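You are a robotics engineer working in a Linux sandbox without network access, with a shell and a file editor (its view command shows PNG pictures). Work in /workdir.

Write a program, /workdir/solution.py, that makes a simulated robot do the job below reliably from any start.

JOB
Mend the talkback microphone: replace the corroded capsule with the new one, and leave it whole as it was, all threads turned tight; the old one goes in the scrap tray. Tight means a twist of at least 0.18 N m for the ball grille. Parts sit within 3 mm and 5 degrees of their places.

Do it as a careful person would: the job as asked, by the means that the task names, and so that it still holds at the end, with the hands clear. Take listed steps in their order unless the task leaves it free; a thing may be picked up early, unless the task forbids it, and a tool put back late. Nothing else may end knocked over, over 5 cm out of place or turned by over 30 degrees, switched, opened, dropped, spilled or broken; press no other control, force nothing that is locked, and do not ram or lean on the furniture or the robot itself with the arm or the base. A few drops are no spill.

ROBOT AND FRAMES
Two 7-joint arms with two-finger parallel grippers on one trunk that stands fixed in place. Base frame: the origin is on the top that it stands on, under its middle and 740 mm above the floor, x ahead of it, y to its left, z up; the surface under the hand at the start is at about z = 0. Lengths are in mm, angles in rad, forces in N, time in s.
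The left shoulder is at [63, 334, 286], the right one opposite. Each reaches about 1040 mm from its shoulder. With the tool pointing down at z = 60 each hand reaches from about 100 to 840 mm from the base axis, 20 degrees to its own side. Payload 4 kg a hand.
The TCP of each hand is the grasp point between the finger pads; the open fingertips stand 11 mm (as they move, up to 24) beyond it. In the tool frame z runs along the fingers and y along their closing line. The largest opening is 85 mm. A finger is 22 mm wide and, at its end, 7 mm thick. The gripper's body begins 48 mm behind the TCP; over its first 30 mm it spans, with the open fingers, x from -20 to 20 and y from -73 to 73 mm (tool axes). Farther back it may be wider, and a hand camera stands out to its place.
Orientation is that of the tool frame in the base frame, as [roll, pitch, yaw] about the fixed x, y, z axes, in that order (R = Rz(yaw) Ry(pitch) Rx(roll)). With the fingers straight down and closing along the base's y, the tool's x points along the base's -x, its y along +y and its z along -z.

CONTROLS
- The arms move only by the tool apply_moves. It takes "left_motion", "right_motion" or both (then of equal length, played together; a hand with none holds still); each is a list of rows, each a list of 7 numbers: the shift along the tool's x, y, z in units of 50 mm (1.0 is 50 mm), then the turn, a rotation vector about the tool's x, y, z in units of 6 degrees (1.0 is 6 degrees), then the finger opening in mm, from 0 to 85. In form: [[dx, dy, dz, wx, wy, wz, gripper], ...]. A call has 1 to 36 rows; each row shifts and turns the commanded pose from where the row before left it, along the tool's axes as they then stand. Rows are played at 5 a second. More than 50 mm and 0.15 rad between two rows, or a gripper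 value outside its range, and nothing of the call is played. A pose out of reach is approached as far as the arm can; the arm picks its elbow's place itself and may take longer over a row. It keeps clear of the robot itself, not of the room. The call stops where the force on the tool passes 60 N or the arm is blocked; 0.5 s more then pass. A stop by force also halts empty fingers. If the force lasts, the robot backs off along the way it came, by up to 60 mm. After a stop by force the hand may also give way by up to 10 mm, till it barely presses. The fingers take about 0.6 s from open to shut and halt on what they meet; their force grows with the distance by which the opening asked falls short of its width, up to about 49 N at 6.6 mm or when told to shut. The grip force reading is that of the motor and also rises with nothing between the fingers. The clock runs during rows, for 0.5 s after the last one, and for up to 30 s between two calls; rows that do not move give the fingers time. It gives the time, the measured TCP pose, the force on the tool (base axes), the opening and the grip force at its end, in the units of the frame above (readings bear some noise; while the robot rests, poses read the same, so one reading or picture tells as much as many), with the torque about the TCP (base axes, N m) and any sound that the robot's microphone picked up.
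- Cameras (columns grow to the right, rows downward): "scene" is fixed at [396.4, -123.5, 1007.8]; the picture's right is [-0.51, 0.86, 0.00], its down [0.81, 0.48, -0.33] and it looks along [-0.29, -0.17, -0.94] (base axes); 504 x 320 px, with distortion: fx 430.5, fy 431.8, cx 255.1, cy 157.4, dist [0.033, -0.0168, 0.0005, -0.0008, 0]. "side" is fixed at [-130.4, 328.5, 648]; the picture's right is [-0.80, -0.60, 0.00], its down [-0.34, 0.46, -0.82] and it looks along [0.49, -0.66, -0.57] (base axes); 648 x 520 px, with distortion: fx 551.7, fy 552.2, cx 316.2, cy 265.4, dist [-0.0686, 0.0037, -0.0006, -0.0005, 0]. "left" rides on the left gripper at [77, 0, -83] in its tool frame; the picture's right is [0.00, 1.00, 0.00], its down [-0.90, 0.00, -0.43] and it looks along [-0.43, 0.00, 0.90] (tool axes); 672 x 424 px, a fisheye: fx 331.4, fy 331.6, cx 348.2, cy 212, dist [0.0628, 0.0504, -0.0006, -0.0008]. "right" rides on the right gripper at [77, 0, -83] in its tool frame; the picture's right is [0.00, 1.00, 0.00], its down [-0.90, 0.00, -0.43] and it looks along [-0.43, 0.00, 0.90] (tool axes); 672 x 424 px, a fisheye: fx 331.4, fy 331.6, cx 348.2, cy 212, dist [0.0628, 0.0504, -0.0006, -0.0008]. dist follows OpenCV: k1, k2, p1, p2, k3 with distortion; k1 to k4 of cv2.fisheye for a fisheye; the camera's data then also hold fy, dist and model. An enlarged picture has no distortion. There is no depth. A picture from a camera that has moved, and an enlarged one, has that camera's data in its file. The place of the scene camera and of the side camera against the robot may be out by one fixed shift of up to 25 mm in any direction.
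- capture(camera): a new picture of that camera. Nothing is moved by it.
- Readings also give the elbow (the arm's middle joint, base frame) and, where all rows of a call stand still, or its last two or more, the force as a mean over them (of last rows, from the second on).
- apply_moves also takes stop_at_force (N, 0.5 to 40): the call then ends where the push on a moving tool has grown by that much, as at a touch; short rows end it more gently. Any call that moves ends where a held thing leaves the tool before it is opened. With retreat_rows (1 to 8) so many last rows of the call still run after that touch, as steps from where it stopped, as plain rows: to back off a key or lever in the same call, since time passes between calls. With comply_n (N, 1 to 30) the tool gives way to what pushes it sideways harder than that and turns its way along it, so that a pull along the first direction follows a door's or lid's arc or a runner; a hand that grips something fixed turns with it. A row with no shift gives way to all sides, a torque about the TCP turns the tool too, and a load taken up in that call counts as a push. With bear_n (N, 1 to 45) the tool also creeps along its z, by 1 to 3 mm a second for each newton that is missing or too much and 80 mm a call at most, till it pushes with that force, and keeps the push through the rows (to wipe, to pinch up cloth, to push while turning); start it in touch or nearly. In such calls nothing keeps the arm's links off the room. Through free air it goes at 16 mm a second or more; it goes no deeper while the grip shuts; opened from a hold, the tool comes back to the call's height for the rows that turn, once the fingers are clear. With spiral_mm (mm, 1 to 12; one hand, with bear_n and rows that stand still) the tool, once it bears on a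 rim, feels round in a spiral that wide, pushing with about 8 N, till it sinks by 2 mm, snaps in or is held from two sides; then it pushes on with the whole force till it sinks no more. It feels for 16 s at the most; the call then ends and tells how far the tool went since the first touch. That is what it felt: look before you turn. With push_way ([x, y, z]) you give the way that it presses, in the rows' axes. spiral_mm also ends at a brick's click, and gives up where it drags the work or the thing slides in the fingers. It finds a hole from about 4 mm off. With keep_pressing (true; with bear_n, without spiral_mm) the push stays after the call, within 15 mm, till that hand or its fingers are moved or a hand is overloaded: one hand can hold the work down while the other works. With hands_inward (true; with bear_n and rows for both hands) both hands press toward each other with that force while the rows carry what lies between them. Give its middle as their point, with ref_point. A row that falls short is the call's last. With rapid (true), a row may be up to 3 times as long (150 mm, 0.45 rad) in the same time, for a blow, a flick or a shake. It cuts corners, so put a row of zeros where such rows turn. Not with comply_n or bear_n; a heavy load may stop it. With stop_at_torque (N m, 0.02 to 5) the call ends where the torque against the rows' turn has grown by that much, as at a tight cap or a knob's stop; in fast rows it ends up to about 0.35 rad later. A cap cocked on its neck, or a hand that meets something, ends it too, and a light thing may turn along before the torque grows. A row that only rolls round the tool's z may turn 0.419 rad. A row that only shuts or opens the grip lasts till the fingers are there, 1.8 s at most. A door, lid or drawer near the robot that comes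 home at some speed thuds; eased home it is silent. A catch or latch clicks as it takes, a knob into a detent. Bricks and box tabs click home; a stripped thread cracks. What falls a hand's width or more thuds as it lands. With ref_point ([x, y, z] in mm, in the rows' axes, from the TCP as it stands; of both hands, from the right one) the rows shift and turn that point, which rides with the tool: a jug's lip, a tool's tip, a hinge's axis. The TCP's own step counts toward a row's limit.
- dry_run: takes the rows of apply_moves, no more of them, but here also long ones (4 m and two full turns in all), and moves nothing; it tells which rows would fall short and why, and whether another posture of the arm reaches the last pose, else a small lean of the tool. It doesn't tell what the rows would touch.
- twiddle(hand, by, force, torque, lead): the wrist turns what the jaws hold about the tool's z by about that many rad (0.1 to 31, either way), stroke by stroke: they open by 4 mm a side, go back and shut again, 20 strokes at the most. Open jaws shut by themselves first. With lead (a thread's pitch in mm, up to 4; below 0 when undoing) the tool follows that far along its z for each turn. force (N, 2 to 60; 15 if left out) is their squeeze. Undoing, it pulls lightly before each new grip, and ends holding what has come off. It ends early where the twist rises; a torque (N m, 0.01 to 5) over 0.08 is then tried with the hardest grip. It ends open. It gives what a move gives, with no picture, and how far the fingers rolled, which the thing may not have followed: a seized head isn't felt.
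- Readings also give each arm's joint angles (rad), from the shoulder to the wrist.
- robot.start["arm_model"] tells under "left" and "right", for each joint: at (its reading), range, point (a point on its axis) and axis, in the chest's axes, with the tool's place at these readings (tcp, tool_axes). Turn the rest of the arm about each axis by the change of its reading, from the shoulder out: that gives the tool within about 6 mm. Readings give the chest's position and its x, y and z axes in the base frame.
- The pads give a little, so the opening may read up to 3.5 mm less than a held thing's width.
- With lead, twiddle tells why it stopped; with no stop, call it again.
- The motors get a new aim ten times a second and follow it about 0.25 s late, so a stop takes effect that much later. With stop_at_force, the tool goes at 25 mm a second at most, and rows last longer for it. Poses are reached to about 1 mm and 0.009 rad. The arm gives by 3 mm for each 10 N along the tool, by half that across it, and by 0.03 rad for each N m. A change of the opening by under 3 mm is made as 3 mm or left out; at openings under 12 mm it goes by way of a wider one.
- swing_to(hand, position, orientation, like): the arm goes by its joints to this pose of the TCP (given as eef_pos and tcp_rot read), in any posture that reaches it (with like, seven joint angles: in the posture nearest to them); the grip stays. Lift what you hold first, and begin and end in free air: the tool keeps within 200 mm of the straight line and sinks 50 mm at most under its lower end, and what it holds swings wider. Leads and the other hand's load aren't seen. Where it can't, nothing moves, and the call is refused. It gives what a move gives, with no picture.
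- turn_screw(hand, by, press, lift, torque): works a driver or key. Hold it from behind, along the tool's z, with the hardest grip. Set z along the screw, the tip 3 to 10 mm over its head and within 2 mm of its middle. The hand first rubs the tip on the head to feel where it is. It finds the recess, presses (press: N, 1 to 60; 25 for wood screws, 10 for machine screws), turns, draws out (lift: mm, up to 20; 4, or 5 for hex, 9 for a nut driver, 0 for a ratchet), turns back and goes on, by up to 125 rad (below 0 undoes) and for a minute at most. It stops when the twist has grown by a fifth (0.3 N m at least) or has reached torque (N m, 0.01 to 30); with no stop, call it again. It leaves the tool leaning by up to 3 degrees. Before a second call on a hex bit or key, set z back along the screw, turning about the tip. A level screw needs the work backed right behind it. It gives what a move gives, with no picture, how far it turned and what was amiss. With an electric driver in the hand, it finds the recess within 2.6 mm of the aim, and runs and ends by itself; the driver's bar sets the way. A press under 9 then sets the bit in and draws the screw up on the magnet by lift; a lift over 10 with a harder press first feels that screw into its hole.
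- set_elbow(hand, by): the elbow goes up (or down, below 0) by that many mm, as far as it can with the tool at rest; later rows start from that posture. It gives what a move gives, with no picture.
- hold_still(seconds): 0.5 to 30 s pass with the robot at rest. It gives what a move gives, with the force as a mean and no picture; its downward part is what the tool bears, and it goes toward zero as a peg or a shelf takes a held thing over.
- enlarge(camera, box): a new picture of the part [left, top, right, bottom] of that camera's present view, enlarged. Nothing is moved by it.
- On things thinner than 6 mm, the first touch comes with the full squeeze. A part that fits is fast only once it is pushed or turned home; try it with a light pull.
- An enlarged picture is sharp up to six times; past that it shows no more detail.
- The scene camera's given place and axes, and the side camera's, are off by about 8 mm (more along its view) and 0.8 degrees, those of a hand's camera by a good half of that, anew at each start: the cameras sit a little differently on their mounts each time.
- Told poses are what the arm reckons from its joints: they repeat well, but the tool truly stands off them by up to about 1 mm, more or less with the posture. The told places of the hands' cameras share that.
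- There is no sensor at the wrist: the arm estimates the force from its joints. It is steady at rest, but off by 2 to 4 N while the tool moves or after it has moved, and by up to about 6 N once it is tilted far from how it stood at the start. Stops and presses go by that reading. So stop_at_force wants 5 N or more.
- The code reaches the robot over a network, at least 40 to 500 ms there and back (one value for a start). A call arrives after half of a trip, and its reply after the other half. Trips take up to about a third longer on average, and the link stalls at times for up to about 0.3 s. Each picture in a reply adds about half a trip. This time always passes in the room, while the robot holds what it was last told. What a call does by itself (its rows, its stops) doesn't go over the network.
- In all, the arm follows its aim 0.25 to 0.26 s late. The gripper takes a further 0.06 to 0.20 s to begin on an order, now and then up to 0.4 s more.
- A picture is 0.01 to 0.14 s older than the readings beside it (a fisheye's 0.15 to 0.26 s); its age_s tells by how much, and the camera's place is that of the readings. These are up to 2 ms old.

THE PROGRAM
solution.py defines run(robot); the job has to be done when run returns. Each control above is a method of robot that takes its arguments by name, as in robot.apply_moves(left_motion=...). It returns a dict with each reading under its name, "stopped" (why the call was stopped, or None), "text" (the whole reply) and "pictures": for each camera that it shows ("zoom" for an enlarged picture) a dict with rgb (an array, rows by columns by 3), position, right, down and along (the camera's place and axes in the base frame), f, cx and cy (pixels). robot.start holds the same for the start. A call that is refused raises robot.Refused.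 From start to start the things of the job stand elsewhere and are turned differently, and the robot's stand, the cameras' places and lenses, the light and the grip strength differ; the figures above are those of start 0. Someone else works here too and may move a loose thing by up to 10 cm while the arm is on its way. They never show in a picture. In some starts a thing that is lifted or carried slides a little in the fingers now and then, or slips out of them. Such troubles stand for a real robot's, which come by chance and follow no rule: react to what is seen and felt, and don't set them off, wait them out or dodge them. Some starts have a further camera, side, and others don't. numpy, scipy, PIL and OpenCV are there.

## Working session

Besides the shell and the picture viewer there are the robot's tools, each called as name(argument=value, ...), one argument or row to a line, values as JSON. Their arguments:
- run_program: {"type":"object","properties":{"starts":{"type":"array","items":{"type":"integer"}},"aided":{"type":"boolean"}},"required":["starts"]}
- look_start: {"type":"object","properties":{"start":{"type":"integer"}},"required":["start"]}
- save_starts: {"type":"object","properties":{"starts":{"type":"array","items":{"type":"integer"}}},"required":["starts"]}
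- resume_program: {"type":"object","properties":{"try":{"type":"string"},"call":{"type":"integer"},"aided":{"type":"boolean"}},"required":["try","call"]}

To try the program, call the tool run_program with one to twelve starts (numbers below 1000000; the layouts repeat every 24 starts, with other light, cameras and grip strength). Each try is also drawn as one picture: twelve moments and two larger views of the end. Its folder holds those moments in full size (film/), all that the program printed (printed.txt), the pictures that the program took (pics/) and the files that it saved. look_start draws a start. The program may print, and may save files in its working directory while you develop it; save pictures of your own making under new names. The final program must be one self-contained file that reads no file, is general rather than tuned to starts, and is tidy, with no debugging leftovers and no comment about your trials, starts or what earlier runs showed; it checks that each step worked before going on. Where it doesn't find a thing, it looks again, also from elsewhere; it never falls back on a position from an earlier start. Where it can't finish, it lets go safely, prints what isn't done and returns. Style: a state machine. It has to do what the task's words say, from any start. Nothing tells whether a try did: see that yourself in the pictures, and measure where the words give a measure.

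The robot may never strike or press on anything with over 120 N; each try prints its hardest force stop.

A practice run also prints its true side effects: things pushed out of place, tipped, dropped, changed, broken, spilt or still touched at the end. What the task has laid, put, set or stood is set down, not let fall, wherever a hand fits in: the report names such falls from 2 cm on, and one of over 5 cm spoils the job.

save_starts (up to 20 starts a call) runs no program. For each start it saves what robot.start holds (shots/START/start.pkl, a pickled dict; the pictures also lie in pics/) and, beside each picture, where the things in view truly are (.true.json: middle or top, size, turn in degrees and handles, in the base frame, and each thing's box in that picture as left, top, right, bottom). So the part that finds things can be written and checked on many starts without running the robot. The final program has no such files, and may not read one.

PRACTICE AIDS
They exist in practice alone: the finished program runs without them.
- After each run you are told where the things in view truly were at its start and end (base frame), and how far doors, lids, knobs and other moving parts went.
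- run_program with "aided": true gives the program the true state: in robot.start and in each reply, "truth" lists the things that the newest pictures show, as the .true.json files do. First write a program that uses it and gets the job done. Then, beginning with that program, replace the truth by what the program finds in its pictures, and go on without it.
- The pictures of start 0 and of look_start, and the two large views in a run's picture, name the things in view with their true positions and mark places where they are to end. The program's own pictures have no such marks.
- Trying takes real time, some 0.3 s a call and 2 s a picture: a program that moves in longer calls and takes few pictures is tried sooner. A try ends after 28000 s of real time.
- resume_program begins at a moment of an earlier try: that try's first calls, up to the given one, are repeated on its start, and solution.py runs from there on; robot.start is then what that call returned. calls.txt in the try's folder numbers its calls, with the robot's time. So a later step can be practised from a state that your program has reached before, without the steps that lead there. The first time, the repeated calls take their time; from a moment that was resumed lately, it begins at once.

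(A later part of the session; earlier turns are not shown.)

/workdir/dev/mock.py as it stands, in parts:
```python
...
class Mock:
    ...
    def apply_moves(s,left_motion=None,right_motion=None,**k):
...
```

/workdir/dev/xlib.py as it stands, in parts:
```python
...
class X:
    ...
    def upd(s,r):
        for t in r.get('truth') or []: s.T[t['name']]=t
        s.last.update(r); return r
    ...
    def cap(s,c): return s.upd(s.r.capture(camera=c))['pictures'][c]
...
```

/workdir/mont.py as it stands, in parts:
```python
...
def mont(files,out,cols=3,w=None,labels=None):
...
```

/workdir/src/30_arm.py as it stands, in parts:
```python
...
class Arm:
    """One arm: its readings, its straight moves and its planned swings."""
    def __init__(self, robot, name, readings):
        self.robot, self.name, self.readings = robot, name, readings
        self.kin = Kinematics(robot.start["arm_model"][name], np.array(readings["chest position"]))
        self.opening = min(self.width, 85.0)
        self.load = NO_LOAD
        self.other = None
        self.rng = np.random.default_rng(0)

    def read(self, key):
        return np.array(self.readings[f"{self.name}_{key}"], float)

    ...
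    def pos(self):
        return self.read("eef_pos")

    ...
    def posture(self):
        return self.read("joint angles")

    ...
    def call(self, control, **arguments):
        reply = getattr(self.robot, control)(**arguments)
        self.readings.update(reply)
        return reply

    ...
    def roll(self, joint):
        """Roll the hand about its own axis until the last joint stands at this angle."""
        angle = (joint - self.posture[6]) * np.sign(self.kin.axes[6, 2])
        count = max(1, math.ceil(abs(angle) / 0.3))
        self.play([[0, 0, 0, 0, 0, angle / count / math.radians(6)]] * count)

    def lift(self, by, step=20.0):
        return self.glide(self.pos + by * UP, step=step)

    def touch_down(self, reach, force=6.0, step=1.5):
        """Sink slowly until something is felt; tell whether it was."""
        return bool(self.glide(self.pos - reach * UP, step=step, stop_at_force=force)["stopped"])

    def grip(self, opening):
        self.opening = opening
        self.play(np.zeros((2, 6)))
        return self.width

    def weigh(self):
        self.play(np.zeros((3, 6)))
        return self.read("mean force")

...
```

```bash
cd /workdir && cat > dev/pr.sh <<'EOF'
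R=${1:-$(ls -d /workdir/runs/* | tail -1)}; echo $R; cat $R/printed.txt | sed "s/ q \[[^]]*\]//; s/'size': \[[^]]*\], //g; s/'name': //g; s/(None, None)//; s/ None None//" | cut -c1-250
EOF
sh dev/pr.sh | head -90; ls runs/014_start5
```

```text
/workdir/runs/014_start5
  20.0 survey True left p [210.  200.2 429.7] F [ 2.2 -1.1  2.3] w 85.2 
  22.4 survey True right p [ 209.6 -200.2  430. ] F [2.6 2.7 2.4] w 85.2 
  30.0 parked left p [129.9 680.2 429.6] F [ 1.  -1.8  0.8] w 85.2 
  33.5 over mic score 1.58 index 14 right p [254.7 250.3 269.9] F [ 1.3  0.4 -1.7] w 85.2 
  39.5 cal right p [255.1 249.8 329.7] F [-0.4  0.3 -0.2] w 85.2 
  43.1 cal right p [255.2 249.5 250.3] F [ 0.5 -0.1 -0.5] w 85.2 
  44.0 cal end right p [255.5 249.1 249.7] F [ 1.3 -0.5 -0.7] w 85.2 
  47.9 down right p [254.5 250.4 163.4] F [1.2 1.8 0.7] w 85.2 
 125.9 undo right p [255.1 250.3 166.5] F [ 0.1 -1.2 -0.9] w 75.6 
 196.6 undo right p [254.9 249.  167.6] F [-0.1  0.5  1.8] w 74.4 
 213.3 undo right p [255.9 246.3 173.8] F [-0.8 -1.3  0.5] w 50.8 ('it has come off its thread and is still held', None)
 215.3 lift right p [254.7 246.3 229.6] F [-1.3 -0.4 -0.6] w 50.8 
 216.5 weigh [-1.1  -0.48 -0.58]
 216.5    moved ball grille [255.0, 250.0, 156.0] -> [255.0, 247.0, 221.0] -61.0 0
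 216.5    moved talkback microphone [255.0, 250.0, 68.0] -> [256.0, 247.0, 68.0] 60.0 0
 216.5 {'ball grille', 'centre': [255.0, 247.0, 221.0], 'yaw': -61.0, 'tilt': 0, 'foot_top_z': [193.0, 249.0]} {'talkback microphone', 'centre': [256.0, 247.0, 68.0], 'yaw': 60.0, 'tilt': 0, 'foot_top_z': [0.0, 136.0]}
 224.4 grille spot score 3.62 index 21 right p [140.5 199.8 125.7] F [1.1 0.6 2.8] w 50.8 
 224.4    moved ball grille [255.0, 247.0, 221.0] -> [141.0, 200.0, 118.0] -91.0 1
 224.4 {'ball grille', 'centre': [141.0, 200.0, 118.0], 'yaw': -91.0, 'tilt': 1, 'foot_top_z': [90.0, 147.0]}
 230.9 touch True
 230.9 set right p [139.7 199.9  36.6] F [0.4 0.6 2. ] w 50.8 
 233.7    moved ball grille [141.0, 200.0, 118.0] -> [140.0, 199.0, 28.0] -91.0 0
 233.7 {'ball grille', 'centre': [140.0, 199.0, 28.0], 'yaw': -91.0, 'tilt': 0, 'foot_top_z': [0.0, 56.0]}
 236.2 over old score 1.92 index 14 right p [255.8 247.1 249.8] F [ 0.9  0.2 -1.6] w 85.2 
 236.2 {'corroded capsule', 'centre': [256.0, 247.0, 146.0], 'yaw': 60.0, 'tilt': 0, 'foot_top_z': [129.0, 162.0]}
 239.4 down right p [256.3 246.8 163. ] F [ 1.5 -0.5  2.5] w 50.4 
 240.8 grip 22.8
 243.2   pull 0 163.8 [ 0.19  0.44 -0.01]
 244.3   pull 1 163.8 [ 0.24  0.48 -0.02]
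 245.6   pull 2 163.8 [ 0.42  1.03 -1.5 ]
 246.8   pull 3 163.8 [ 0.54  1.59 -2.94]
 248.0   pull 4 163.8 [ 0.65  2.12 -4.39]
 249.2   pull 5 169.2 [ 0.28 -0.03  0.06] pop None
 249.2 PULL peak 4.390000000000001 pop
 250.6    moved corroded capsule [256.0, 247.0, 146.0] -> [257.0, 246.0, 191.0] 60.0 0
 250.6 {'corroded capsule', 'centre': [257.0, 246.0, 191.0], 'yaw': 60.0, 'tilt': 0, 'foot_top_z': [175.0, 208.0]} {'talkback microphone', 'centre': [256.0, 247.0, 68.0], 'yaw': 60.0, 'tilt': 0, 'foot_top_z': [0.0, 136.0]}
 253.9 over tray score 1.51 index 7 right p [232.8  58.9 168.2] F [-0.1  0.7  0.9] w 22.8 
 253.9    moved corroded capsule [257.0, 246.0, 191.0] -> [233.0, 59.0, 151.0] 60.0 0
 253.9 {'corroded capsule', 'centre': [233.0, 59.0, 151.0], 'yaw': 60.0, 'tilt': 0, 'foot_top_z': [134.0, 167.0]}
 262.0 touch True
 262.0 set right p [232.8  58.9  38.3] F [-0.5 -0.4  0.2] w 22.8 
 266.6    moved corroded capsule [233.0, 59.0, 151.0] -> [233.0, 58.0, 21.0] 60.0 0
 266.6 {'corroded capsule', 'centre': [233.0, 58.0, 21.0], 'yaw': 60.0, 'tilt': 0, 'foot_top_z': [4.0, 37.0]}
 276.1 parked right p [ 130.5 -680.2  430.1] F [0.7 2.1 0.2] w 85.2 
 278.6 look at new score 2.84 index 17 left p [320.6 523.8 259.6] F [-2.5 -1.6 -0.1] w 85.2 
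 278.6 direct [np.float64(2.4), np.float64(2.5), np.float64(2.5)]
 289.7 over new score 2.39 index 7 left p [333.5 558.3  93.9] F [-1.1 -2.6  3.2] w 85.2 
 295.2 down left p [324.5 535.1  27.3] F [-1.   0.2  3.4] w 39.6 
 296.6 grip 22.8
 296.6 gripped left p [324.5 535.1  27.4] F [-0.8  0.3  3.7] w 22.8 
 298.3    moved new capsule [320.0, 524.0, 12.0] -> [329.0, 547.0, 98.0] 146.0 90
 298.3 {'new capsule', 'centre': [329.0, 547.0, 98.0], 'yaw': 146.0, 'tilt': 90, 'foot_top_z': [86.0, 109.0]} [ 9.69  0.01 13.39] [-0.94  0.    0.34]
 311.5 over socket score 2.41 index 17 left p [260.3 262.9 204.9] F [-2.5  0.7  2.7] w 22.8 
 311.5    moved new capsule [329.0, 547.0, 98.0] -> [256.0, 247.0, 193.0] 75.0 0
 311.5 {'new capsule', 'centre': [256.0, 247.0, 193.0], 'yaw': 75.0, 'tilt': 0, 'foot_top_z': [176.0, 209.0]} {'talkback microphone', 'centre': [256.0, 247.0, 68.0], 'yaw': 60.0, 'tilt': 0, 'foot_top_z': [0.0, 136.0]}
 311.5 err [0. 0. 0.]
 313.9    moved new capsule [256.0, 247.0, 193.0] -> [256.0, 247.0, 158.0] 75.0 0
 313.9 {'new capsule', 'centre': [256.0, 247.0, 158.0], 'yaw': 75.0, 'tilt': 0, 'foot_top_z': [141.0, 174.0]}
 318.0 touch True
 318.0 inserted 11.2 left p [260.4 262.4 158.2] F [-2.3 -1.   4.5] w 22.8 
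 318.0    moved new capsule [256.0, 247.0, 158.0] -> [256.0, 247.0, 147.0] 75.0 0
 318.0 {'new capsule', 'centre': [256.0, 247.0, 147.0], 'yaw': 75.0, 'tilt': 0, 'foot_top_z': [130.0, 163.0]}
 321.5 {'new capsule', 'centre': [256.0, 247.0, 147.0], 'yaw': 75.0, 'tilt': 0, 'foot_top_z': [130.0, 163.0]}
 328.0 over seat score 2.97 index 14 left p [256.  247.1 250.4] F [ 0.1 -0.7  1.4] w 85.2 
 333.7 touch True
 333.7 on top left p [256.  246.9 187.1] F [ 0.2 -1.1  1.3] w 0.0 
 336.1   press 0 187.1 [-0.36 -0.15  4.42]
 337.3   press 1 187.1 [-0.27  0.01  4.44]
 338.5   press 2 187.0 [-2.03  1.12  8.92]
 339.7   press 3 187.0 [-3.99  0.42 14.46]
 340.9   press 4 187.0 [-4.01  0.5  14.4 ]
 342.0   press 5 186.9 [-6.06  0.23 17.92]
 343.2   press 6 186.8 [-6.28  1.73 22.85]
 344.4   press 7 186.8 [-6.3   1.75 22.86]
 345.6   press 8 186.7 [-7.91  0.7  27.91]
 346.8   press 9 186.7 [-7.51  1.19 27.91]
 348.0   press 10 185.7 [-11.39   2.41  33.68] snap None
 351.2    moved new capsule [256.0, 247.0, 147.0] -> [256.0, 247.0, 146.0] 74.0 0
 351.2 {'new capsule', 'centre': [256.0, 247.0, 146.0], 'yaw': 74.0, 'tilt': 0, 'foot_top_z': [129.0, 162.0]}
 354.9 parked left p [129.4 680.  430.2] F [ 0.  -2.5 -0.3] w 85.2 
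 366.1 over grille score 3.38 index 15 right p [139.4 198.8 149.5] F [1.8 0.8 2. ] w 85.2 
 372.3 down right p [140.  198.6  35.9] F [1.2 0.6 0.6] w 85.2 
 373.9 grip 0.0
 381.5 grille over mic score 1.21 index 14 right p [255.9 247.6 224.1] F [-0.3 -1.   1.5] w 0.0 
 381.5    moved ball grille [140.0, 199.0, 28.0] -> [104.0, 141.0, 28.0] -91.0 0
 381.5 {'ball grille', 'centre': [104.0, 141.0, 28.0], 'yaw': -91.0, 'tilt': 0, 'foot_top_z': [0.0, 56.0]} {'talkback microphone', 'centre': [256.0, 247.0, 68.0], 'yaw': 60.0, 'tilt': 0, 'foot_top_z': [0.0, 136.0]}
 386.2 touch True
 386.2 on thread right p [256.3 246.4 186.7] F [ 2.7 -0.8  2.8] w 0.0 
 388.3 do right p [256.4 246.5 186.7] F [ 2.7 -0.3  2.3] w 0.0 ('the jaws are shut, and hold nothing', None)
calls.txt
film
film.png
pics
printed.txt
solution.py
views.pkl
```

View /workdir/runs/014_start5/film.png

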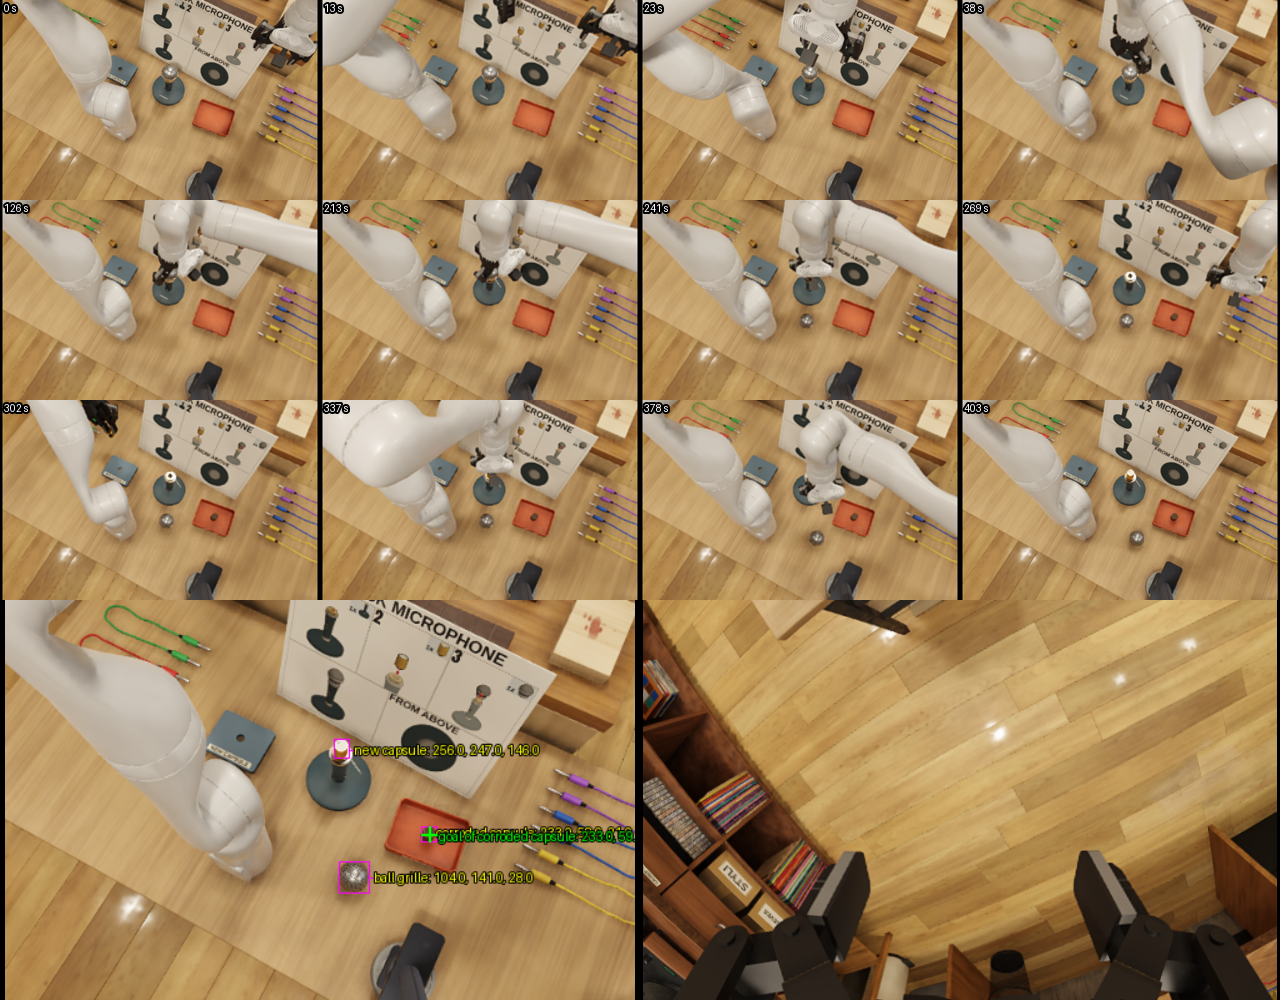

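```bash
cd /workdir && sed -n 18,36p runs/014_start5/calls.txt | cut -c1-400; grep -h twiddle runs/00[4-9]*/calls.txt runs/01[01]*/calls.txt | cut -c1-250 | sort | uniq | head -20; grep -h "twiddle" runs/004*/printed.txt runs/005*/printed.txt runs/011*/printed.txt | cut -c1-520 | head -12; sed -n 5,12p runs/014_start5/printed.txt
```

```text
18 39.6 s enlarge
19 41.9 s apply_moves
20 43.1 s apply_moves
21 43.1 s enlarge
22 44.0 s apply_moves
23 44.1 s capture
24 45.1 s apply_moves
25 45.2 s enlarge
26 47.9 s apply_moves
27 125.9 s twiddle
28 196.6 s twiddle
29 213.3 s twiddle
30 215.3 s apply_moves
31 216.5 s apply_moves
32 216.6 s capture
33 218.2 s swing_to
34 221.1 s swing_to
35 222.5 s swing_to
36 224.4 s swing_to
10 58.4 s twiddle
12 79.8 s twiddle
14 101.3 s twiddle
16 122.7 s twiddle
18 142.3 s twiddle
27 175.2 s twiddle
29 198.8 s twiddle
31 239.3 s twiddle
8 37.3 s twiddle
twiddle t 37.3 p [256.0, 149.2, 166.1] rot [3.138, 0.004, 3.135] F [-1.2, -1.0, 0.4] T [0.14, -0.21, 0.18] w 64.7 gf 0.0 q [-1.398, -0.981, -1.204, 2.238, -0.894, 1.457, -2.569] stop None ['fingers rolled: -3.142', 'strokes: 3'] []
twiddle t 58.4 p [255.1, 149.3, 166.9] rot [-3.138, -0.002, -3.138] F [1.1, -0.1, -1.4] T [-0.04, 0.14, 0.06] w 64.7 gf 0.0 q [-1.424, -1.03, -1.162, 2.239, -0.908, 1.524, -2.525] stop None ['fingers rolled: -3.142', 'strokes: 2'] []
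twiddle t 79.8 p [256.2, 149.5, 168.2] rot [-3.133, 0.002, -3.138] F [0.1, 1.1, 1.0] T [-0.1, -0.03, 0.09] w 64.7 gf 0.1 q [-1.44, -1.058, -1.133, 2.239, -0.916, 1.56, -2.496] stop None ['fingers rolled: -3.142', 'strokes: 2'] []
twiddle t 101.3 p [254.8, 149.3, 169.8] rot [-3.136, 0.003, -3.133] F [1.7, 2.2, -1.7] T [-0.21, 0.11, -0.03] w 64.7 gf 0.0 q [-1.443, -1.082, -1.107, 2.239, -0.916, 1.59, -2.485] stop None ['fingers rolled: -3.142', 'strokes: 2'] []
twiddle t 122.7 p [256.7, 149.2, 170.9] rot [-3.141, 0.005, -3.133] F [-0.9, 2.0, 0.0] T [-0.24, -0.11, 0.17] w 64.7 gf 0.0 q [-1.452, -1.096, -1.098, 2.232, -0.918, 1.606, -2.478] stop None ['fingers rolled: -3.142', 'strokes: 2'] []
twiddle t 142.3 p [255.1, 149.4, 176.8] rot [-3.14, -0.002, -3.127] F [0.5, -0.5, -2.9] T [0.01, 0.06, 0.17] w 52.4 gf 52.7 q [-1.456, -1.098, -1.077, 2.222, -0.904, 1.634, -2.478] stop it has come off its thread and is still held ['fingers rolled: -3.142', 'strokes: 2', 'stopped: it has come off its thread and is still held'] []
twiddle t 175.2 p [255.6, 149.1, 170.0] rot [-3.138, -0.004, 0.0] F [2.0, 0.5, -0.1] T [0.03, 0.31, 0.13] w 64.7 gf 0.1 q [-1.295, -0.504, -1.571, 2.231, -0.606, 1.002, 0.079] stop None ['fingers rolled: 6.283', 'strokes: 3'] []
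twiddle t 198.8 p [255.9, 149.6, 169.5] rot [-3.136, 0.007, -3.138] F [-0.2, 0.2, 1.5] T [-0.08, 0.12, 0.04] w 64.7 gf 0.1 q [-1.532, -0.216, -2.051, 2.243, -0.269, 0.808, 2.796] stop None ['fingers rolled: 6.283', 'strokes: 3'] []
twiddle t 239.3 p [255.1, 149.4, 168.6] rot [-3.126, -0.004, -1.984] F [0.2, 2.0, 1.1] T [-0.26, 0.07, 0.37] w 65.3 gf 0.0 q [-1.344, -0.33, -1.768, 2.246, -0.436, 0.862, 1.84] stop the twist at the wrist rose to the torque asked for ['fingers rolled: 5.62', 'strokes: 4', 'stopped: the twist at the wrist rose to the torque asked for'] []
  39.5 cal right p [255.1 249.8 329.7] F [-0.4  0.3 -0.2] w 85.2 q [ 1.46  0.85  0.8   0.59 -0.59  1.83 -1.55] 
  43.1 cal right p [255.2 249.5 250.3] F [ 0.5 -0.1 -0.5] w 85.2 q [ 1.11  0.81 -0.34  0.85  0.25  1.51 -0.01] 
  44.0 cal end right p [255.5 249.1 249.7] F [ 1.3 -0.5 -0.7] w 85.2 q [ 1.11  0.81 -0.35  0.85  0.25  1.51  0.  ] 
  47.9 down right p [254.5 250.4 163.4] F [1.2 1.8 0.7] w 85.2 q [ 1.1   0.86 -0.33  1.03  0.26  1.28 -0.03] (None, None)
 125.9 undo right p [255.1 250.3 166.5] F [ 0.1 -1.2 -0.9] w 75.6 q [ 0.9   0.97 -0.87  1.04  0.7   1.38  2.87] (None, None)
 196.6 undo right p [254.9 249.  167.6] F [-0.1  0.5  1.8] w 74.4 q [ 1.05  0.87 -0.43  1.04  0.33  1.28  0.93] (None, None)
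 213.3 undo right p [255.9 246.3 173.8] F [-0.8 -1.3  0.5] w 50.8 q [ 0.9   0.96 -0.87  1.04  0.68  1.39  2.84] ('it has come off its thread and is still held', None)
 215.3 lift right p [254.7 246.3 229.6] F [-1.3 -0.4 -0.6] w 50.8 q [ 0.92  0.91 -0.88  0.93  0.65  1.52  2.88] (None, None)
```

```bash
cd /workdir && cat > dev/views.py <<'EOF'
import pickle,sys,cv2,numpy as np
sys.path.insert(0,'/workdir'); from mont import mont
def load(r): return pickle.load(open(f'{r}/views.pkl','rb'))
if __name__=='__main__':
    V=load(sys.argv[1]); sel=sys.argv[2].split(',') if len(sys.argv)>2 and sys.argv[2] else None
    V=[(i,v) for i,v in enumerate(V) if sel is None or v['tag'] in sel or str(i) in sel]
    mont([np.ascontiguousarray(v['pic']['rgb'][...,::-1]) for i,v in V],'/workdir/v/views.png',int(sys.argv[3]) if len(sys.argv)>3 else 6,int(sys.argv[4]) if len(sys.argv)>4 else 320,[f"{i} {v['tag']}" for i,v in V])
EOF
python3 dev/views.py runs/014_start5 "" 7 280
```

```text
(no output)
```

View /workdir/v/views.png

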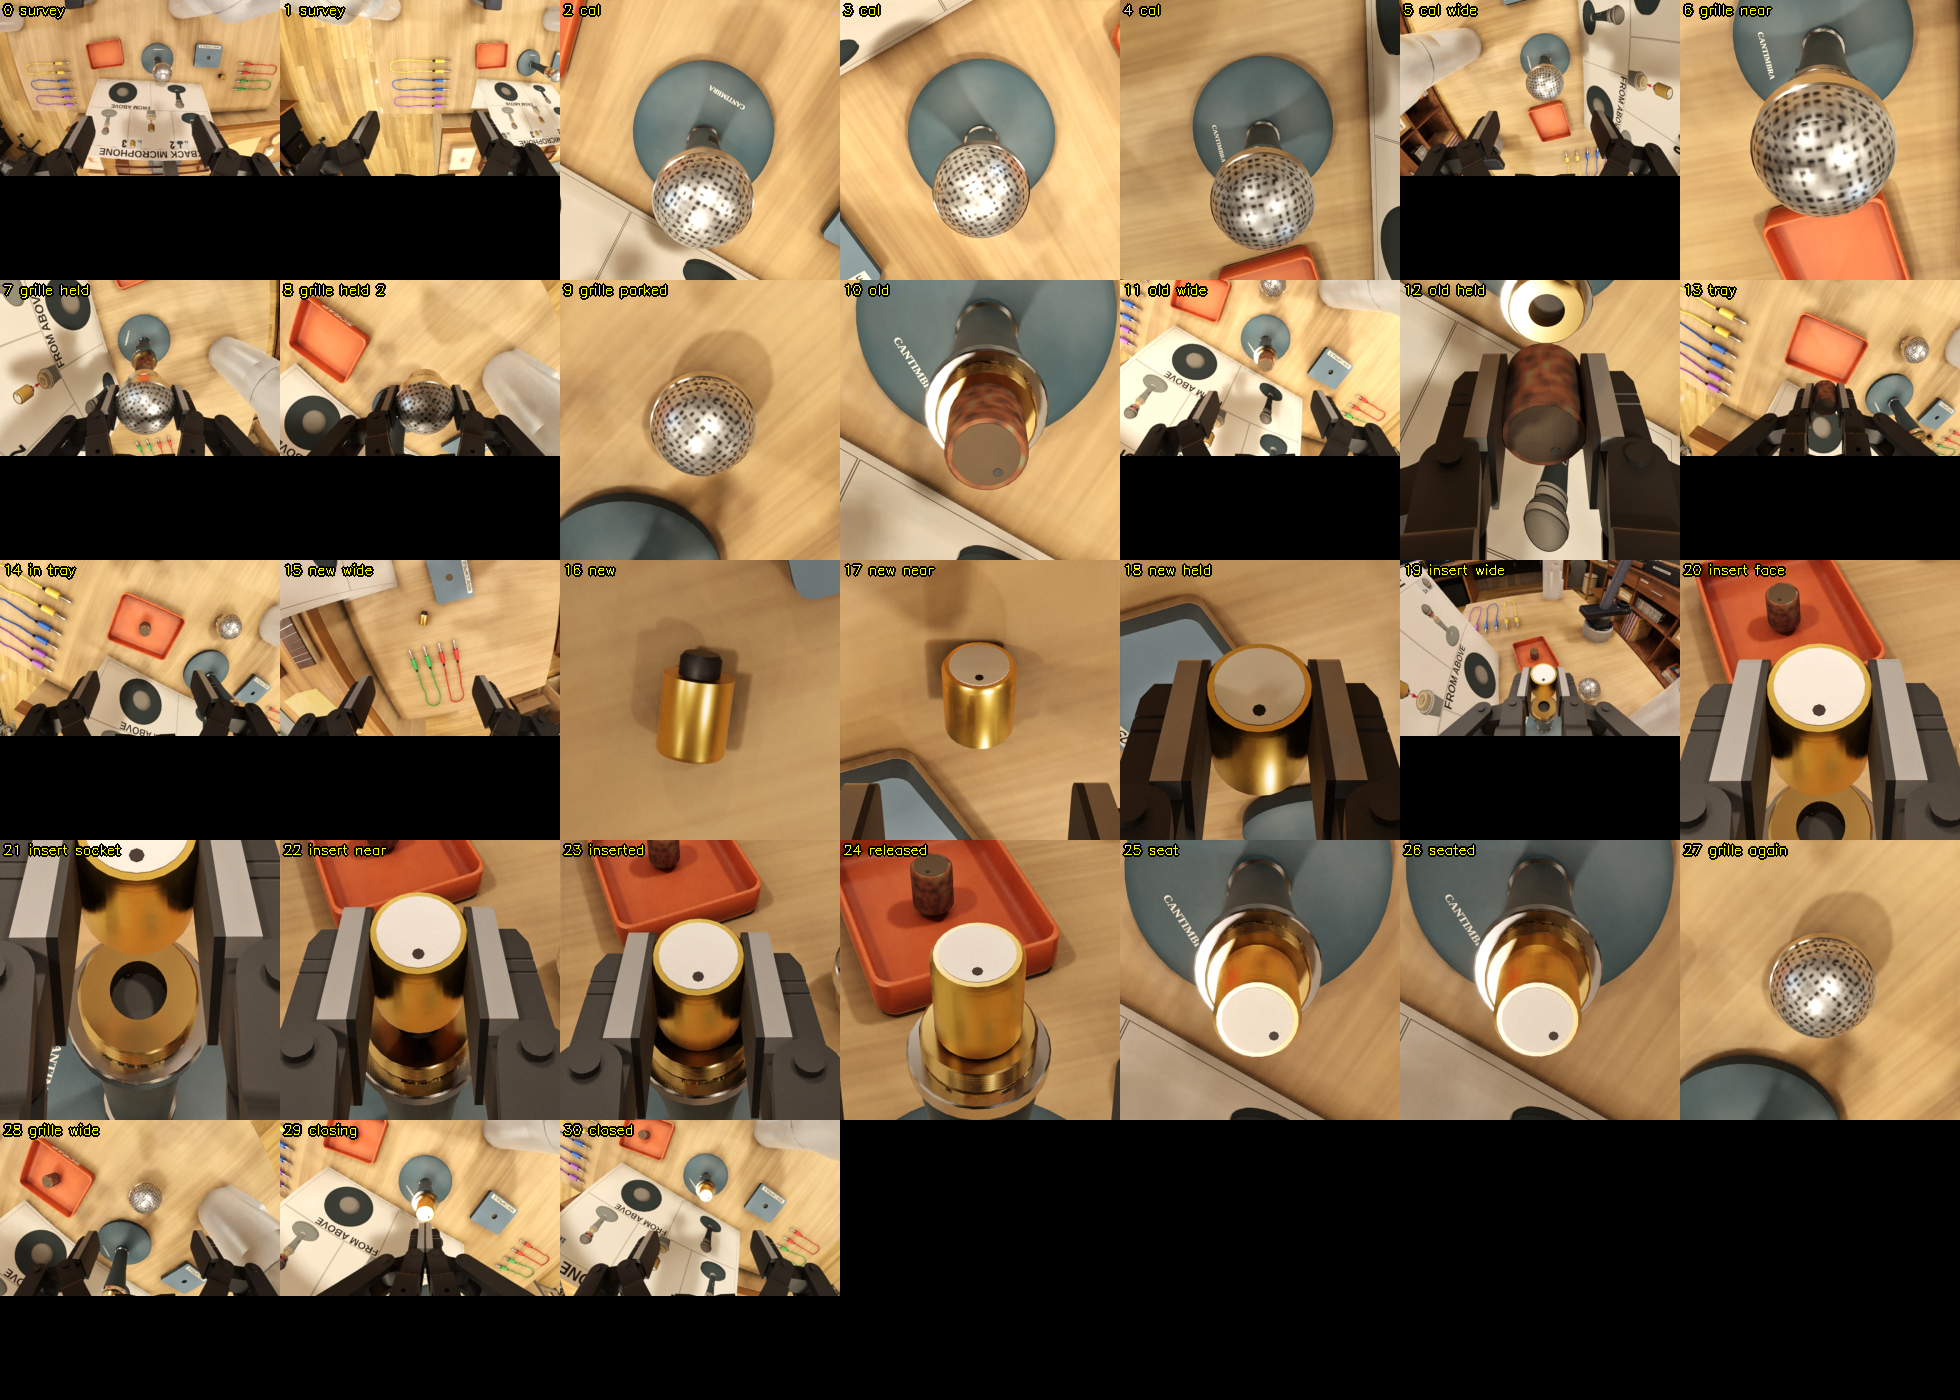

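```bash
cd /workdir && cat > dev/e6.py <<'EOF'
def run(robot):
    x=X(robot); h='right'
    def tr(tag):
        L=x.last; g=x.T.get('ball grille'); m=x.T.get('talkback microphone')
        print(tag,'t',L['time_s'],'p',L[h+'_eef_pos'],'yaw %.0f'%math.degrees(L[h+'_tcp_rot'][2]),'F',L[h+'_ft_force'],'T',L[h+'_torque'],'w',L[h+'_gripper_width'],'gf',L[h+'_finger_force'],'G',g and (g['centre'],g['yaw']),'M',m and (m['centre'],m['yaw'],m['tilt']),L['stopped'],L.get('heard'))
    def play(rows,**k): x.upd(robot.apply_moves(right_motion=rows,**k))
    x.cap('right'); tr('start')
    play([[0,0,0,0,0,0,0]]*3); tr('grip')
    for i in range(14):
        play([[0,0,0,0,0,-.3,0]]+[[0,0,0,0,0,0,0]]*2); tr('small')
    x.cap('right'); tr('pic')
    for i in range(6):
        play([[0,0,0,0,0,-2,0]]*2); tr('big')
    x.cap('right'); tr('pic')
EOF
cat dev/xlib.py dev/e6.py > solution.py
```

```text
(no output)
```

resume_program(
  try="014_start5",
  call=26,
  aided=true,
)

```text
start 5: the program ran to its end; ended at 73 s after 24 calls; force stops 0; side effects: mr grille is still touched; picture: runs/015_start5/film.png
truly, at the start (base frame, mm): new capsule middle [320.0, 524.0, 12.0], turned -112.0 degrees; ball grille middle [255.0, 250.0, 156.0], turned -90.0 degrees; scrap top [233.0, 59.0, 4.0], turned -84.0 degrees; microphone leaflet middle [419.0, 222.0, 143.0], turned -93.0 degrees; blue patch plug middle [380.0, -136.0, 7.0], turned 2.0 degrees; scrap tray middle [233.0, 59.0, 13.0], turned -84.0 degrees; maple block middle [660.0, -40.0, 135.0], turned 90.0 degrees; blue patch plug middle [340.0, -136.0, 7.0], turned 2.0 degrees; purple patch plug middle [420.0, -136.0, 7.0], turned 2.0 degrees; yellow patch plug middle [300.0, -136.0, 7.0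], turned 2.0 degrees; purple patch plug middle [460.0, -136.0, 7.0], turned 2.0 degrees; yellow patch plug middle [260.0, -136.0, 7.0], turned 2.0 degrees; green patch plug middle [340.0, 635.0, 7.0], turned -178.0 degrees; green patch plug middle [380.0, 635.0, 7.0], turned -178.0 degrees; red patch plug middle [300.0, 635.0, 7.0], turned -178.0 degrees; capsule board middle [236.0, 447.0, 7.0], turned -90.0 degrees
truly, at the end (base frame, mm): new capsule middle [320.0, 524.0, 12.0], turned -112.0 degrees; ball grille middle [255.0, 250.0, 157.0], turned 81.0 degrees; scrap top [233.0, 59.0, 4.0], turned -84.0 degrees; talkback microphone middle [255.0, 250.0, 68.0], turned -90.0 degrees; microphone leaflet middle [419.0, 222.0, 143.0], turned -93.0 degrees; scrap tray middle [233.0, 59.0, 13.0], turned -84.0 degrees; capsule board middle [236.0, 447.0, 7.0], turned -90.0 degrees; guitar neck middle [565.0, 300.0, 133.0], turned 90.0 degrees; red patch plug middle [260.0, 635.0, 7.0], turned -178.0 degrees; yellow patch plug middle [260.0, -136.0, 7.0], turned 2.0 degrees; red patch plug middle [300.0, 635.0, 7.0], turned -178.0 degrees; yellow patch plug middle [300.0, -136.0, 7.0], turned 2.0 degrees; green patch plug middle [340.0, 635.0, 7.0], turned -178.0 degrees; blue patch plug middle [340.0, -136.0, 7.0], turned 2.0 degrees; green patch plug middle [380.0, 635.0, 7.0], turned -178.0 degrees; blue patch plug middle [380.0, -136.0, 7.0], turned 2.0 degrees
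truly, parts that move: fret press ram slides from 0 (shut) to 25 (open) mm: 0 at the start, 0 to 0 on the way, 0 at the end
90.0, 0) None None
small t 60.4 p [255.1, 250.2, 163.4] yaw 94 F [3.8, 3.7, 0.5] T [-0.24, 0.36, -0.41] w 51.1 gf 53.3 G ([255.0, 250.0, 156.0], -74.0) M ([255.0, 250.0, 68.0], -90.0, 0) None None
small t 61.5 p [255.1, 250.2, 163.4] yaw 96 F [4.6, 2.2, 0.9] T [-0.12, 0.52, -0.4] w 51.1 gf 53.7 G ([255.0, 250.0, 156.0], -72.0) M ([255.0, 250.0, 68.0], -90.0, 0) None None
small t 62.7 p [255.2, 250.2, 163.4] yaw 98 F [3.1, 3.9, 0.7] T [-0.17, 0.19, -0.31] w 51.1 gf 53.1 G ([255.0, 250.0, 156.0], -70.0) M ([255.0, 250.0, 68.0], -90.0, 0) None None
small t 63.9 p [255.2, 250.2, 163.4] yaw 100 F [2.8, 3.6, 1.6] T [-0.16, 0.28, -0.21] w 51.1 gf 53.1 G ([255.0, 250.0, 156.0], -68.0) M ([255.0, 250.0, 68.0], -90.0, 0) None None
small t 65.1 p [255.2, 250.2, 163.4] yaw 101 F [1.1, 2.9, 0.1] T [0.04, 0.04, -0.2] w 51.1 gf 54.0 G ([255.0, 250.0, 156.0], -67.0) M ([255.0, 250.0, 68.0], -90.0, 0) None None
small t 66.3 p [255.2, 250.2, 163.4] yaw 103 F [2.5, 3.1, 2.0] T [-0.1, 0.24, -0.26] w 51.1 gf 53.7 G ([255.0, 250.0, 156.0], -65.0) M ([255.0, 250.0, 68.0], -90.0, 0) None None
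pic t 66.3 p [255.2, 250.2, 163.4] yaw 103 F [2.5, 3.1, 2.0] T [-0.1, 0.24, -0.26] w 51.1 gf 53.7 G ([255.0, 250.0, 156.0], -65.0) M ([255.0, 250.0, 68.0], -90.0, 0) None None
big t 67.4 p [255.3, 250.4, 163.4] yaw 128 F [1.3, 4.5, 0.8] T [-0.23, -0.16, -0.12] w 51.1 gf 53.3 G ([255.0, 250.0, 156.0], -40.0) M ([255.0, 250.0, 68.0], -90.0, 0) None None
big t 68.4 p [255.4, 250.6, 163.5] yaw 152 F [1.3, 4.4, 1.8] T [-0.1, -0.2, -0.32] w 51.1 gf 53.0 G ([255.0, 250.0, 156.0], -16.0) M ([255.0, 250.0, 68.0], -90.0, 0) None None
big t 69.4 p [255.4, 250.7, 163.5] yaw 176 F [2.8, 2.8, -1.7] T [-0.16, 0.12, -0.22] w 51.1 gf 53.0 G ([255.0, 250.0, 156.0], 8.0) M ([255.0, 250.0, 68.0], -90.0, 0) None None
big t 70.4 p [255.5, 250.6, 163.7] yaw -160 F [1.8, 2.8, 2.1] T [-0.16, 0.0, -0.13] w 51.1 gf 52.9 G ([255.0, 250.0, 156.0], 32.0) M ([255.0, 250.0, 68.0], -90.0, 0) None None
big t 71.4 p [255.4, 250.7, 163.8] yaw -136 F [2.9, 0.7, 0.4] T [0.21, 0.08, -0.42] w 50.8 gf 52.4 G ([255.0, 250.0, 157.0], 56.0) M ([255.0, 250.0, 68.0], -90.0, 0) None None
big t 72.3 p [255.3, 250.8, 163.8] yaw -112 F [3.1, 3.8, -1.4] T [-0.06, 0.01, -0.18] w 50.8 gf 52.8 G ([255.0, 250.0, 157.0], 81.0) M ([255.0, 250.0, 68.0], -90.0, 0) None None
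pic t 72.3 p [255.3, 250.8, 163.8] yaw -112 F [3.1, 3.8, -1.4] T [-0.06, 0.01, -0.18] w 50.8 gf 52.8 G ([255.0, 250.0, 157.0], 81.0) M ([255.0, 250.0, 68.0], -90.0, 0) None None
```

```bash
cd /workdir && head -12 runs/015_start5/printed.txt | cut -c1-220
```

```text
start t 47.9 p [254.3, 250.3, 163.3] yaw 78 F [1.2, 1.8, 0.7] T [-0.29, 0.21, -0.17] w 85.2 gf 0.0 G ([255.0, 250.0, 156.0], -90.0) M ([255.0, 250.0, 68.0], -90.0, 0) None None
grip t 49.7 p [255.0, 250.2, 163.4] yaw 78 F [2.4, 4.4, 1.9] T [-0.39, 0.08, -0.22] w 51.1 gf 53.9 G ([255.0, 250.0, 156.0], -90.0) M ([255.0, 250.0, 68.0], -90.0, 0) None None
small t 50.9 p [255.0, 250.2, 163.4] yaw 80 F [0.4, 1.4, 1.3] T [-0.11, 0.08, -0.48] w 51.1 gf 53.7 G ([255.0, 250.0, 156.0], -88.0) M ([255.0, 250.0, 68.0], -90.0, 0) None None
small t 52.0 p [255.0, 250.2, 163.4] yaw 82 F [0.7, 1.2, 1.4] T [-0.06, 0.05, -0.56] w 51.1 gf 53.1 G ([255.0, 250.0, 156.0], -87.0) M ([255.0, 250.0, 68.0], -90.0, 0) None None
small t 53.2 p [255.0, 250.2, 163.4] yaw 83 F [-0.5, 0.5, 1.9] T [0.09, 0.0, -0.6] w 51.1 gf 53.7 G ([255.0, 250.0, 156.0], -85.0) M ([255.0, 250.0, 68.0], -90.0, 0) None None
small t 54.4 p [255.1, 250.2, 163.4] yaw 85 F [-0.2, -0.9, 0.3] T [0.12, 0.03, -0.51] w 51.1 gf 53.1 G ([255.0, 250.0, 156.0], -83.0) M ([255.0, 250.0, 68.0], -90.0, 0) None None
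small t 55.6 p [255.1, 250.2, 163.4] yaw 87 F [-0.3, -0.1, 1.4] T [-0.18, 0.11, -0.44] w 51.1 gf 53.7 G ([255.0, 250.0, 156.0], -81.0) M ([255.0, 250.0, 68.0], -90.0, 0) None None
small t 56.8 p [255.1, 250.2, 163.4] yaw 89 F [2.3, 3.2, 1.0] T [-0.28, 0.29, -0.33] w 51.1 gf 53.0 G ([255.0, 250.0, 156.0], -79.0) M ([255.0, 250.0, 68.0], -90.0, 0) None None
small t 58.0 p [255.1, 250.2, 163.4] yaw 91 F [2.1, 3.4, 1.8] T [-0.2, 0.22, -0.44] w 51.1 gf 53.3 G ([255.0, 250.0, 156.0], -77.0) M ([255.0, 250.0, 68.0], -90.0, 0) None None
small t 59.2 p [255.1, 250.2, 163.5] yaw 93 F [2.6, 3.6, 0.7] T [-0.27, 0.34, -0.48] w 51.1 gf 54.1 G ([255.0, 250.0, 156.0], -76.0) M ([255.0, 250.0, 68.0], -90.0, 0) None None
small t 60.4 p [255.1, 250.2, 163.4] yaw 94 F [3.8, 3.7, 0.5] T [-0.24, 0.36, -0.41] w 51.1 gf 53.3 G ([255.0, 250.0, 156.0], -74.0) M ([255.0, 250.0, 68.0], -90.0, 0) None None
small t 61.5 p [255.1, 250.2, 163.4] yaw 96 F [4.6, 2.2, 0.9] T [-0.12, 0.52, -0.4] w 51.1 gf 53.7 G ([255.0, 250.0, 156.0], -72.0) M ([255.0, 250.0, 68.0], -90.0, 0) None None
```

```bash
cd /workdir && python3 - <<'EOF'
import pickle
d=pickle.load(open('shots/5/start.pkl','rb'))
open('dev/model5.py','w').write('MODEL='+repr(d['arm_model'])+'\n')
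EOF
cat > dev/e7.py <<'EOF'
def run(robot):
    np.set_printoptions(precision=2,suppress=True,linewidth=200)
    print('arm_model' in robot.start, list(robot.start))
    robot.start.setdefault('arm_model',MODEL)
    R=dict(robot.start); arm=Arm(robot,'right',R); T={}
    def tr(tag):
        for t in R.get('truth') or []: T[t['name']]=t
        g=T.get('ball grille'); m=T.get('talkback microphone')
        print(tag,'t',R['time_s'],'p',arm.pos,'q7 %.2f'%arm.posture[6],'F',arm.read('ft_force'),'Tz',arm.read('torque')[2],'w',arm.width,'G',g and (g['centre'],g['yaw'],g['tilt']),'M',m and (m['centre'],m['yaw'],m['tilt']),R['stopped'],R.pop('heard',''))
    sign=np.sign(arm.kin.axes[6,2])
    def screw(angle,step=0.3,**k):
        n=math.ceil(abs(angle)/step); a=angle/n
        return arm.play([[0,0,a/(2*math.pi)/50,0,0,a/math.radians(6)]]*n,**k)
    arm.call('capture',camera='right'); tr('start')
    for s in range(7):
        arm.roll(2.6*sign); tr('back')
        arm.grip(0); tr('grip')
        screw(-0.45,0.1); screw(-4.8); tr('turned')
        z=arm.pos[2]; arm.play([[0,0,-1/50,0,0,0]]*5); tr('pull')
        if arm.pos[2]-z>2.5: break
        arm.play([[0,0,1/50,0,0,0]]*5); arm.grip(64); tr('open')
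    arm.lift(25,8); tr('lifted'); print(arm.weigh())
    arm.roll(-2.6*sign); tr('rolled')
    arm.lift(-20,8); arm.touch_down(16,6,1); tr('touch')
    for s in range(6):
        r=screw(5.2,0.2,stop_at_torque=0.3); tr('turned')
        if r['stopped']: break
        arm.grip(64); tr('open'); arm.roll(-2.6*sign); tr('back'); arm.grip(0); tr('grip')
    for i in range(14):
        arm.play([[0,0,0,0,0,.5],[0]*6,[0]*6]); tr('small')
    arm.grip(64); tr('open')
EOF
cat src/10_head.py src/20_kin.py src/30_arm.py dev/model5.py dev/e7.py > solution.py
```

```text
(no output)
```

resume_program(
  try="014_start5",
  call=26,
  aided=true,
)

```text
start 5: the program ran to its end; ended at 159 s after 52 calls; force stops 0; side effects: none; picture: runs/016_start5/film.png
truly, at the start (base frame, mm): new capsule middle [320.0, 524.0, 12.0], turned -112.0 degrees; ball grille middle [255.0, 250.0, 156.0], turned -90.0 degrees; scrap top [233.0, 59.0, 4.0], turned -84.0 degrees; microphone leaflet middle [419.0, 222.0, 143.0], turned -93.0 degrees; blue patch plug middle [380.0, -136.0, 7.0], turned 2.0 degrees; scrap tray middle [233.0, 59.0, 13.0], turned -84.0 degrees; maple block middle [660.0, -40.0, 135.0], turned 90.0 degrees; blue patch plug middle [340.0, -136.0, 7.0], turned 2.0 degrees; purple patch plug middle [420.0, -136.0, 7.0], turned 2.0 degrees; yellow patch plug middle [300.0, -136.0, 7.0], turned 2.0 degrees; purple patch plug middle [460.0, -136.0, 7.0], turned 2.0 degrees; yellow patch plug middle [260.0, -136.0, 7.0], turned 2.0 degrees; green patch plug middle [340.0, 635.0, 7.0], turned -178.0 degrees; green patch plug middle [380.0, 635.0, 7.0], turned -178.0 degrees; red patch plug middle [300.0, 635.0, 7.0], turned -178.0 degrees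; capsule board middle [236.0, 447.0, 7.0], turned -90.0 degrees
truly, at the end (base frame, mm): new capsule middle [320.0, 524.0, 12.0], turned -112.0 degrees; ball grille middle [255.0, 250.0, 158.0], turned -101.0 degrees; scrap top [233.0, 59.0, 4.0], turned -84.0 degrees; talkback microphone middle [255.0, 250.0, 68.0], turned -90.0 degrees; microphone leaflet middle [419.0, 222.0, 143.0], turned -93.0 degrees; scrap tray middle [233.0, 59.0, 13.0], turned -84.0 degrees; capsule board middle [236.0, 447.0, 7.0], turned -90.0 degrees; guitar neck middle [565.0, 300.0, 133.0], turned 90.0 degrees; red patch plug middle [260.0, 635.0, 7.0], turned -178.0 degrees; yellow patch plug middle [260.0, -136.0, 7.0], turned 2.0 degrees; red patch plug middle [300.0, 635.0, 7.0], turned -178.0 degrees; yellow patch plug middle [300.0, -136.0, 7.0], turned 2.0 degrees; green patch plug middle [340.0, 635.0, 7.0], turned -178.0 degrees; blue patch plug middle [340.0, -136.0, 7.0], turned 2.0 degrees; green patch plug middle [380.0, 635.0, 7.0], turned -178.0 degrees; blue patch plug middle [380.0, -136.0, 7.0], turned 2.0 degrees
0.0, 0) M ([255.0, 250.0, 68.0], -90.0, 0) stopped in row 14 (right hand): the torque grew by the amount asked; the commanded pose is now the measured one 
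small t 142.1 p [255.3 251.1 164.2] q7 -0.29 F [-1.1  1.4  0.7] Tz -0.27 w 50.8 G ([255.0, 250.0, 158.0], -63.0, 0) M ([255.0, 250.0, 68.0], -90.0, 0) None 
small t 143.3 p [255.4 251.1 164.2] q7 -0.33 F [-0.1  1.6  2.6] Tz -0.25 w 50.8 G ([255.0, 250.0, 158.0], -65.0, 0) M ([255.0, 250.0, 68.0], -90.0, 0) None 
small t 144.5 p [255.4 251.  164.2] q7 -0.38 F [-0.1  0.   0.7] Tz -0.3 w 50.8 G ([255.0, 250.0, 158.0], -69.0, 0) M ([255.0, 250.0, 68.0], -90.0, 0) None 
small t 145.7 p [255.4 251.  164.2] q7 -0.43 F [-0.8  1.1  2. ] Tz -0.17 w 50.8 G ([255.0, 250.0, 158.0], -72.0, 0) M ([255.0, 250.0, 68.0], -90.0, 0) None 
small t 146.9 p [255.5 251.  164.2] q7 -0.48 F [-0.5  1.9  0.7] Tz -0.09 w 50.8 G ([255.0, 250.0, 158.0], -75.0, 0) M ([255.0, 250.0, 68.0], -90.0, 0) None 
small t 148.2 p [255.5 251.  164.2] q7 -0.52 F [-1.5 -0.1  0.8] Tz -0.07 w 50.8 G ([255.0, 250.0, 158.0], -77.0, 0) M ([255.0, 250.0, 68.0], -90.0, 0) None 
small t 149.3 p [255.5 251.  164.2] q7 -0.57 F [0.7 0.5 0.7] Tz -0.23 w 50.8 G ([255.0, 250.0, 158.0], -80.0, 0) M ([255.0, 250.0, 68.0], -90.0, 0) None 
small t 150.5 p [255.5 251.  164.2] q7 -0.62 F [ 2.1 -1.2  0. ] Tz -0.17 w 50.8 G ([255.0, 250.0, 158.0], -83.0, 0) M ([255.0, 250.0, 68.0], -90.0, 0) None 
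small t 151.7 p [255.6 251.  164.1] q7 -0.67 F [ 1.9 -0.2  0.2] Tz -0.31 w 50.8 G ([255.0, 250.0, 158.0], -86.0, 0) M ([255.0, 250.0, 68.0], -90.0, 0) None 
small t 152.9 p [255.6 250.9 164.1] q7 -0.71 F [ 1.2 -2.5  1. ] Tz -0.14 w 50.8 G ([255.0, 250.0, 158.0], -89.0, 0) M ([255.0, 250.0, 68.0], -90.0, 0) None 
small t 154.1 p [255.6 250.9 164.1] q7 -0.76 F [0.1 0.5 1.1] Tz -0.21 w 50.8 G ([255.0, 250.0, 158.0], -92.0, 0) M ([255.0, 250.0, 68.0], -90.0, 0) None 
small t 155.3 p [255.6 250.9 164.1] q7 -0.81 F [0.9 0.3 0.4] Tz -0.26 w 50.8 G ([255.0, 250.0, 158.0], -95.0, 0) M ([255.0, 250.0, 68.0], -90.0, 0) None 
small t 156.6 p [255.6 250.9 164.1] q7 -0.85 F [ 0.7  0.4 -0.3] Tz -0.33 w 50.8 G ([255.0, 250.0, 158.0], -98.0, 0) M ([255.0, 250.0, 68.0], -90.0, 0) None 
small t 157.7 p [255.7 250.9 164.1] q7 -0.90 F [ 0.1 -0.6  0.9] Tz -0.3 w 50.8 G ([255.0, 250.0, 158.0], -101.0, 0) M ([255.0, 250.0, 68.0], -90.0, 0) None 
open t 158.9 p [255.7 250.8 164.1] q7 -0.90 F [ 0.2 -0.5  0.8] Tz -0.3 w 64.3 G ([255.0, 250.0, 158.0], -101.0, 0) M ([255.0, 250.0, 68.0], -90.0, 0) None
```

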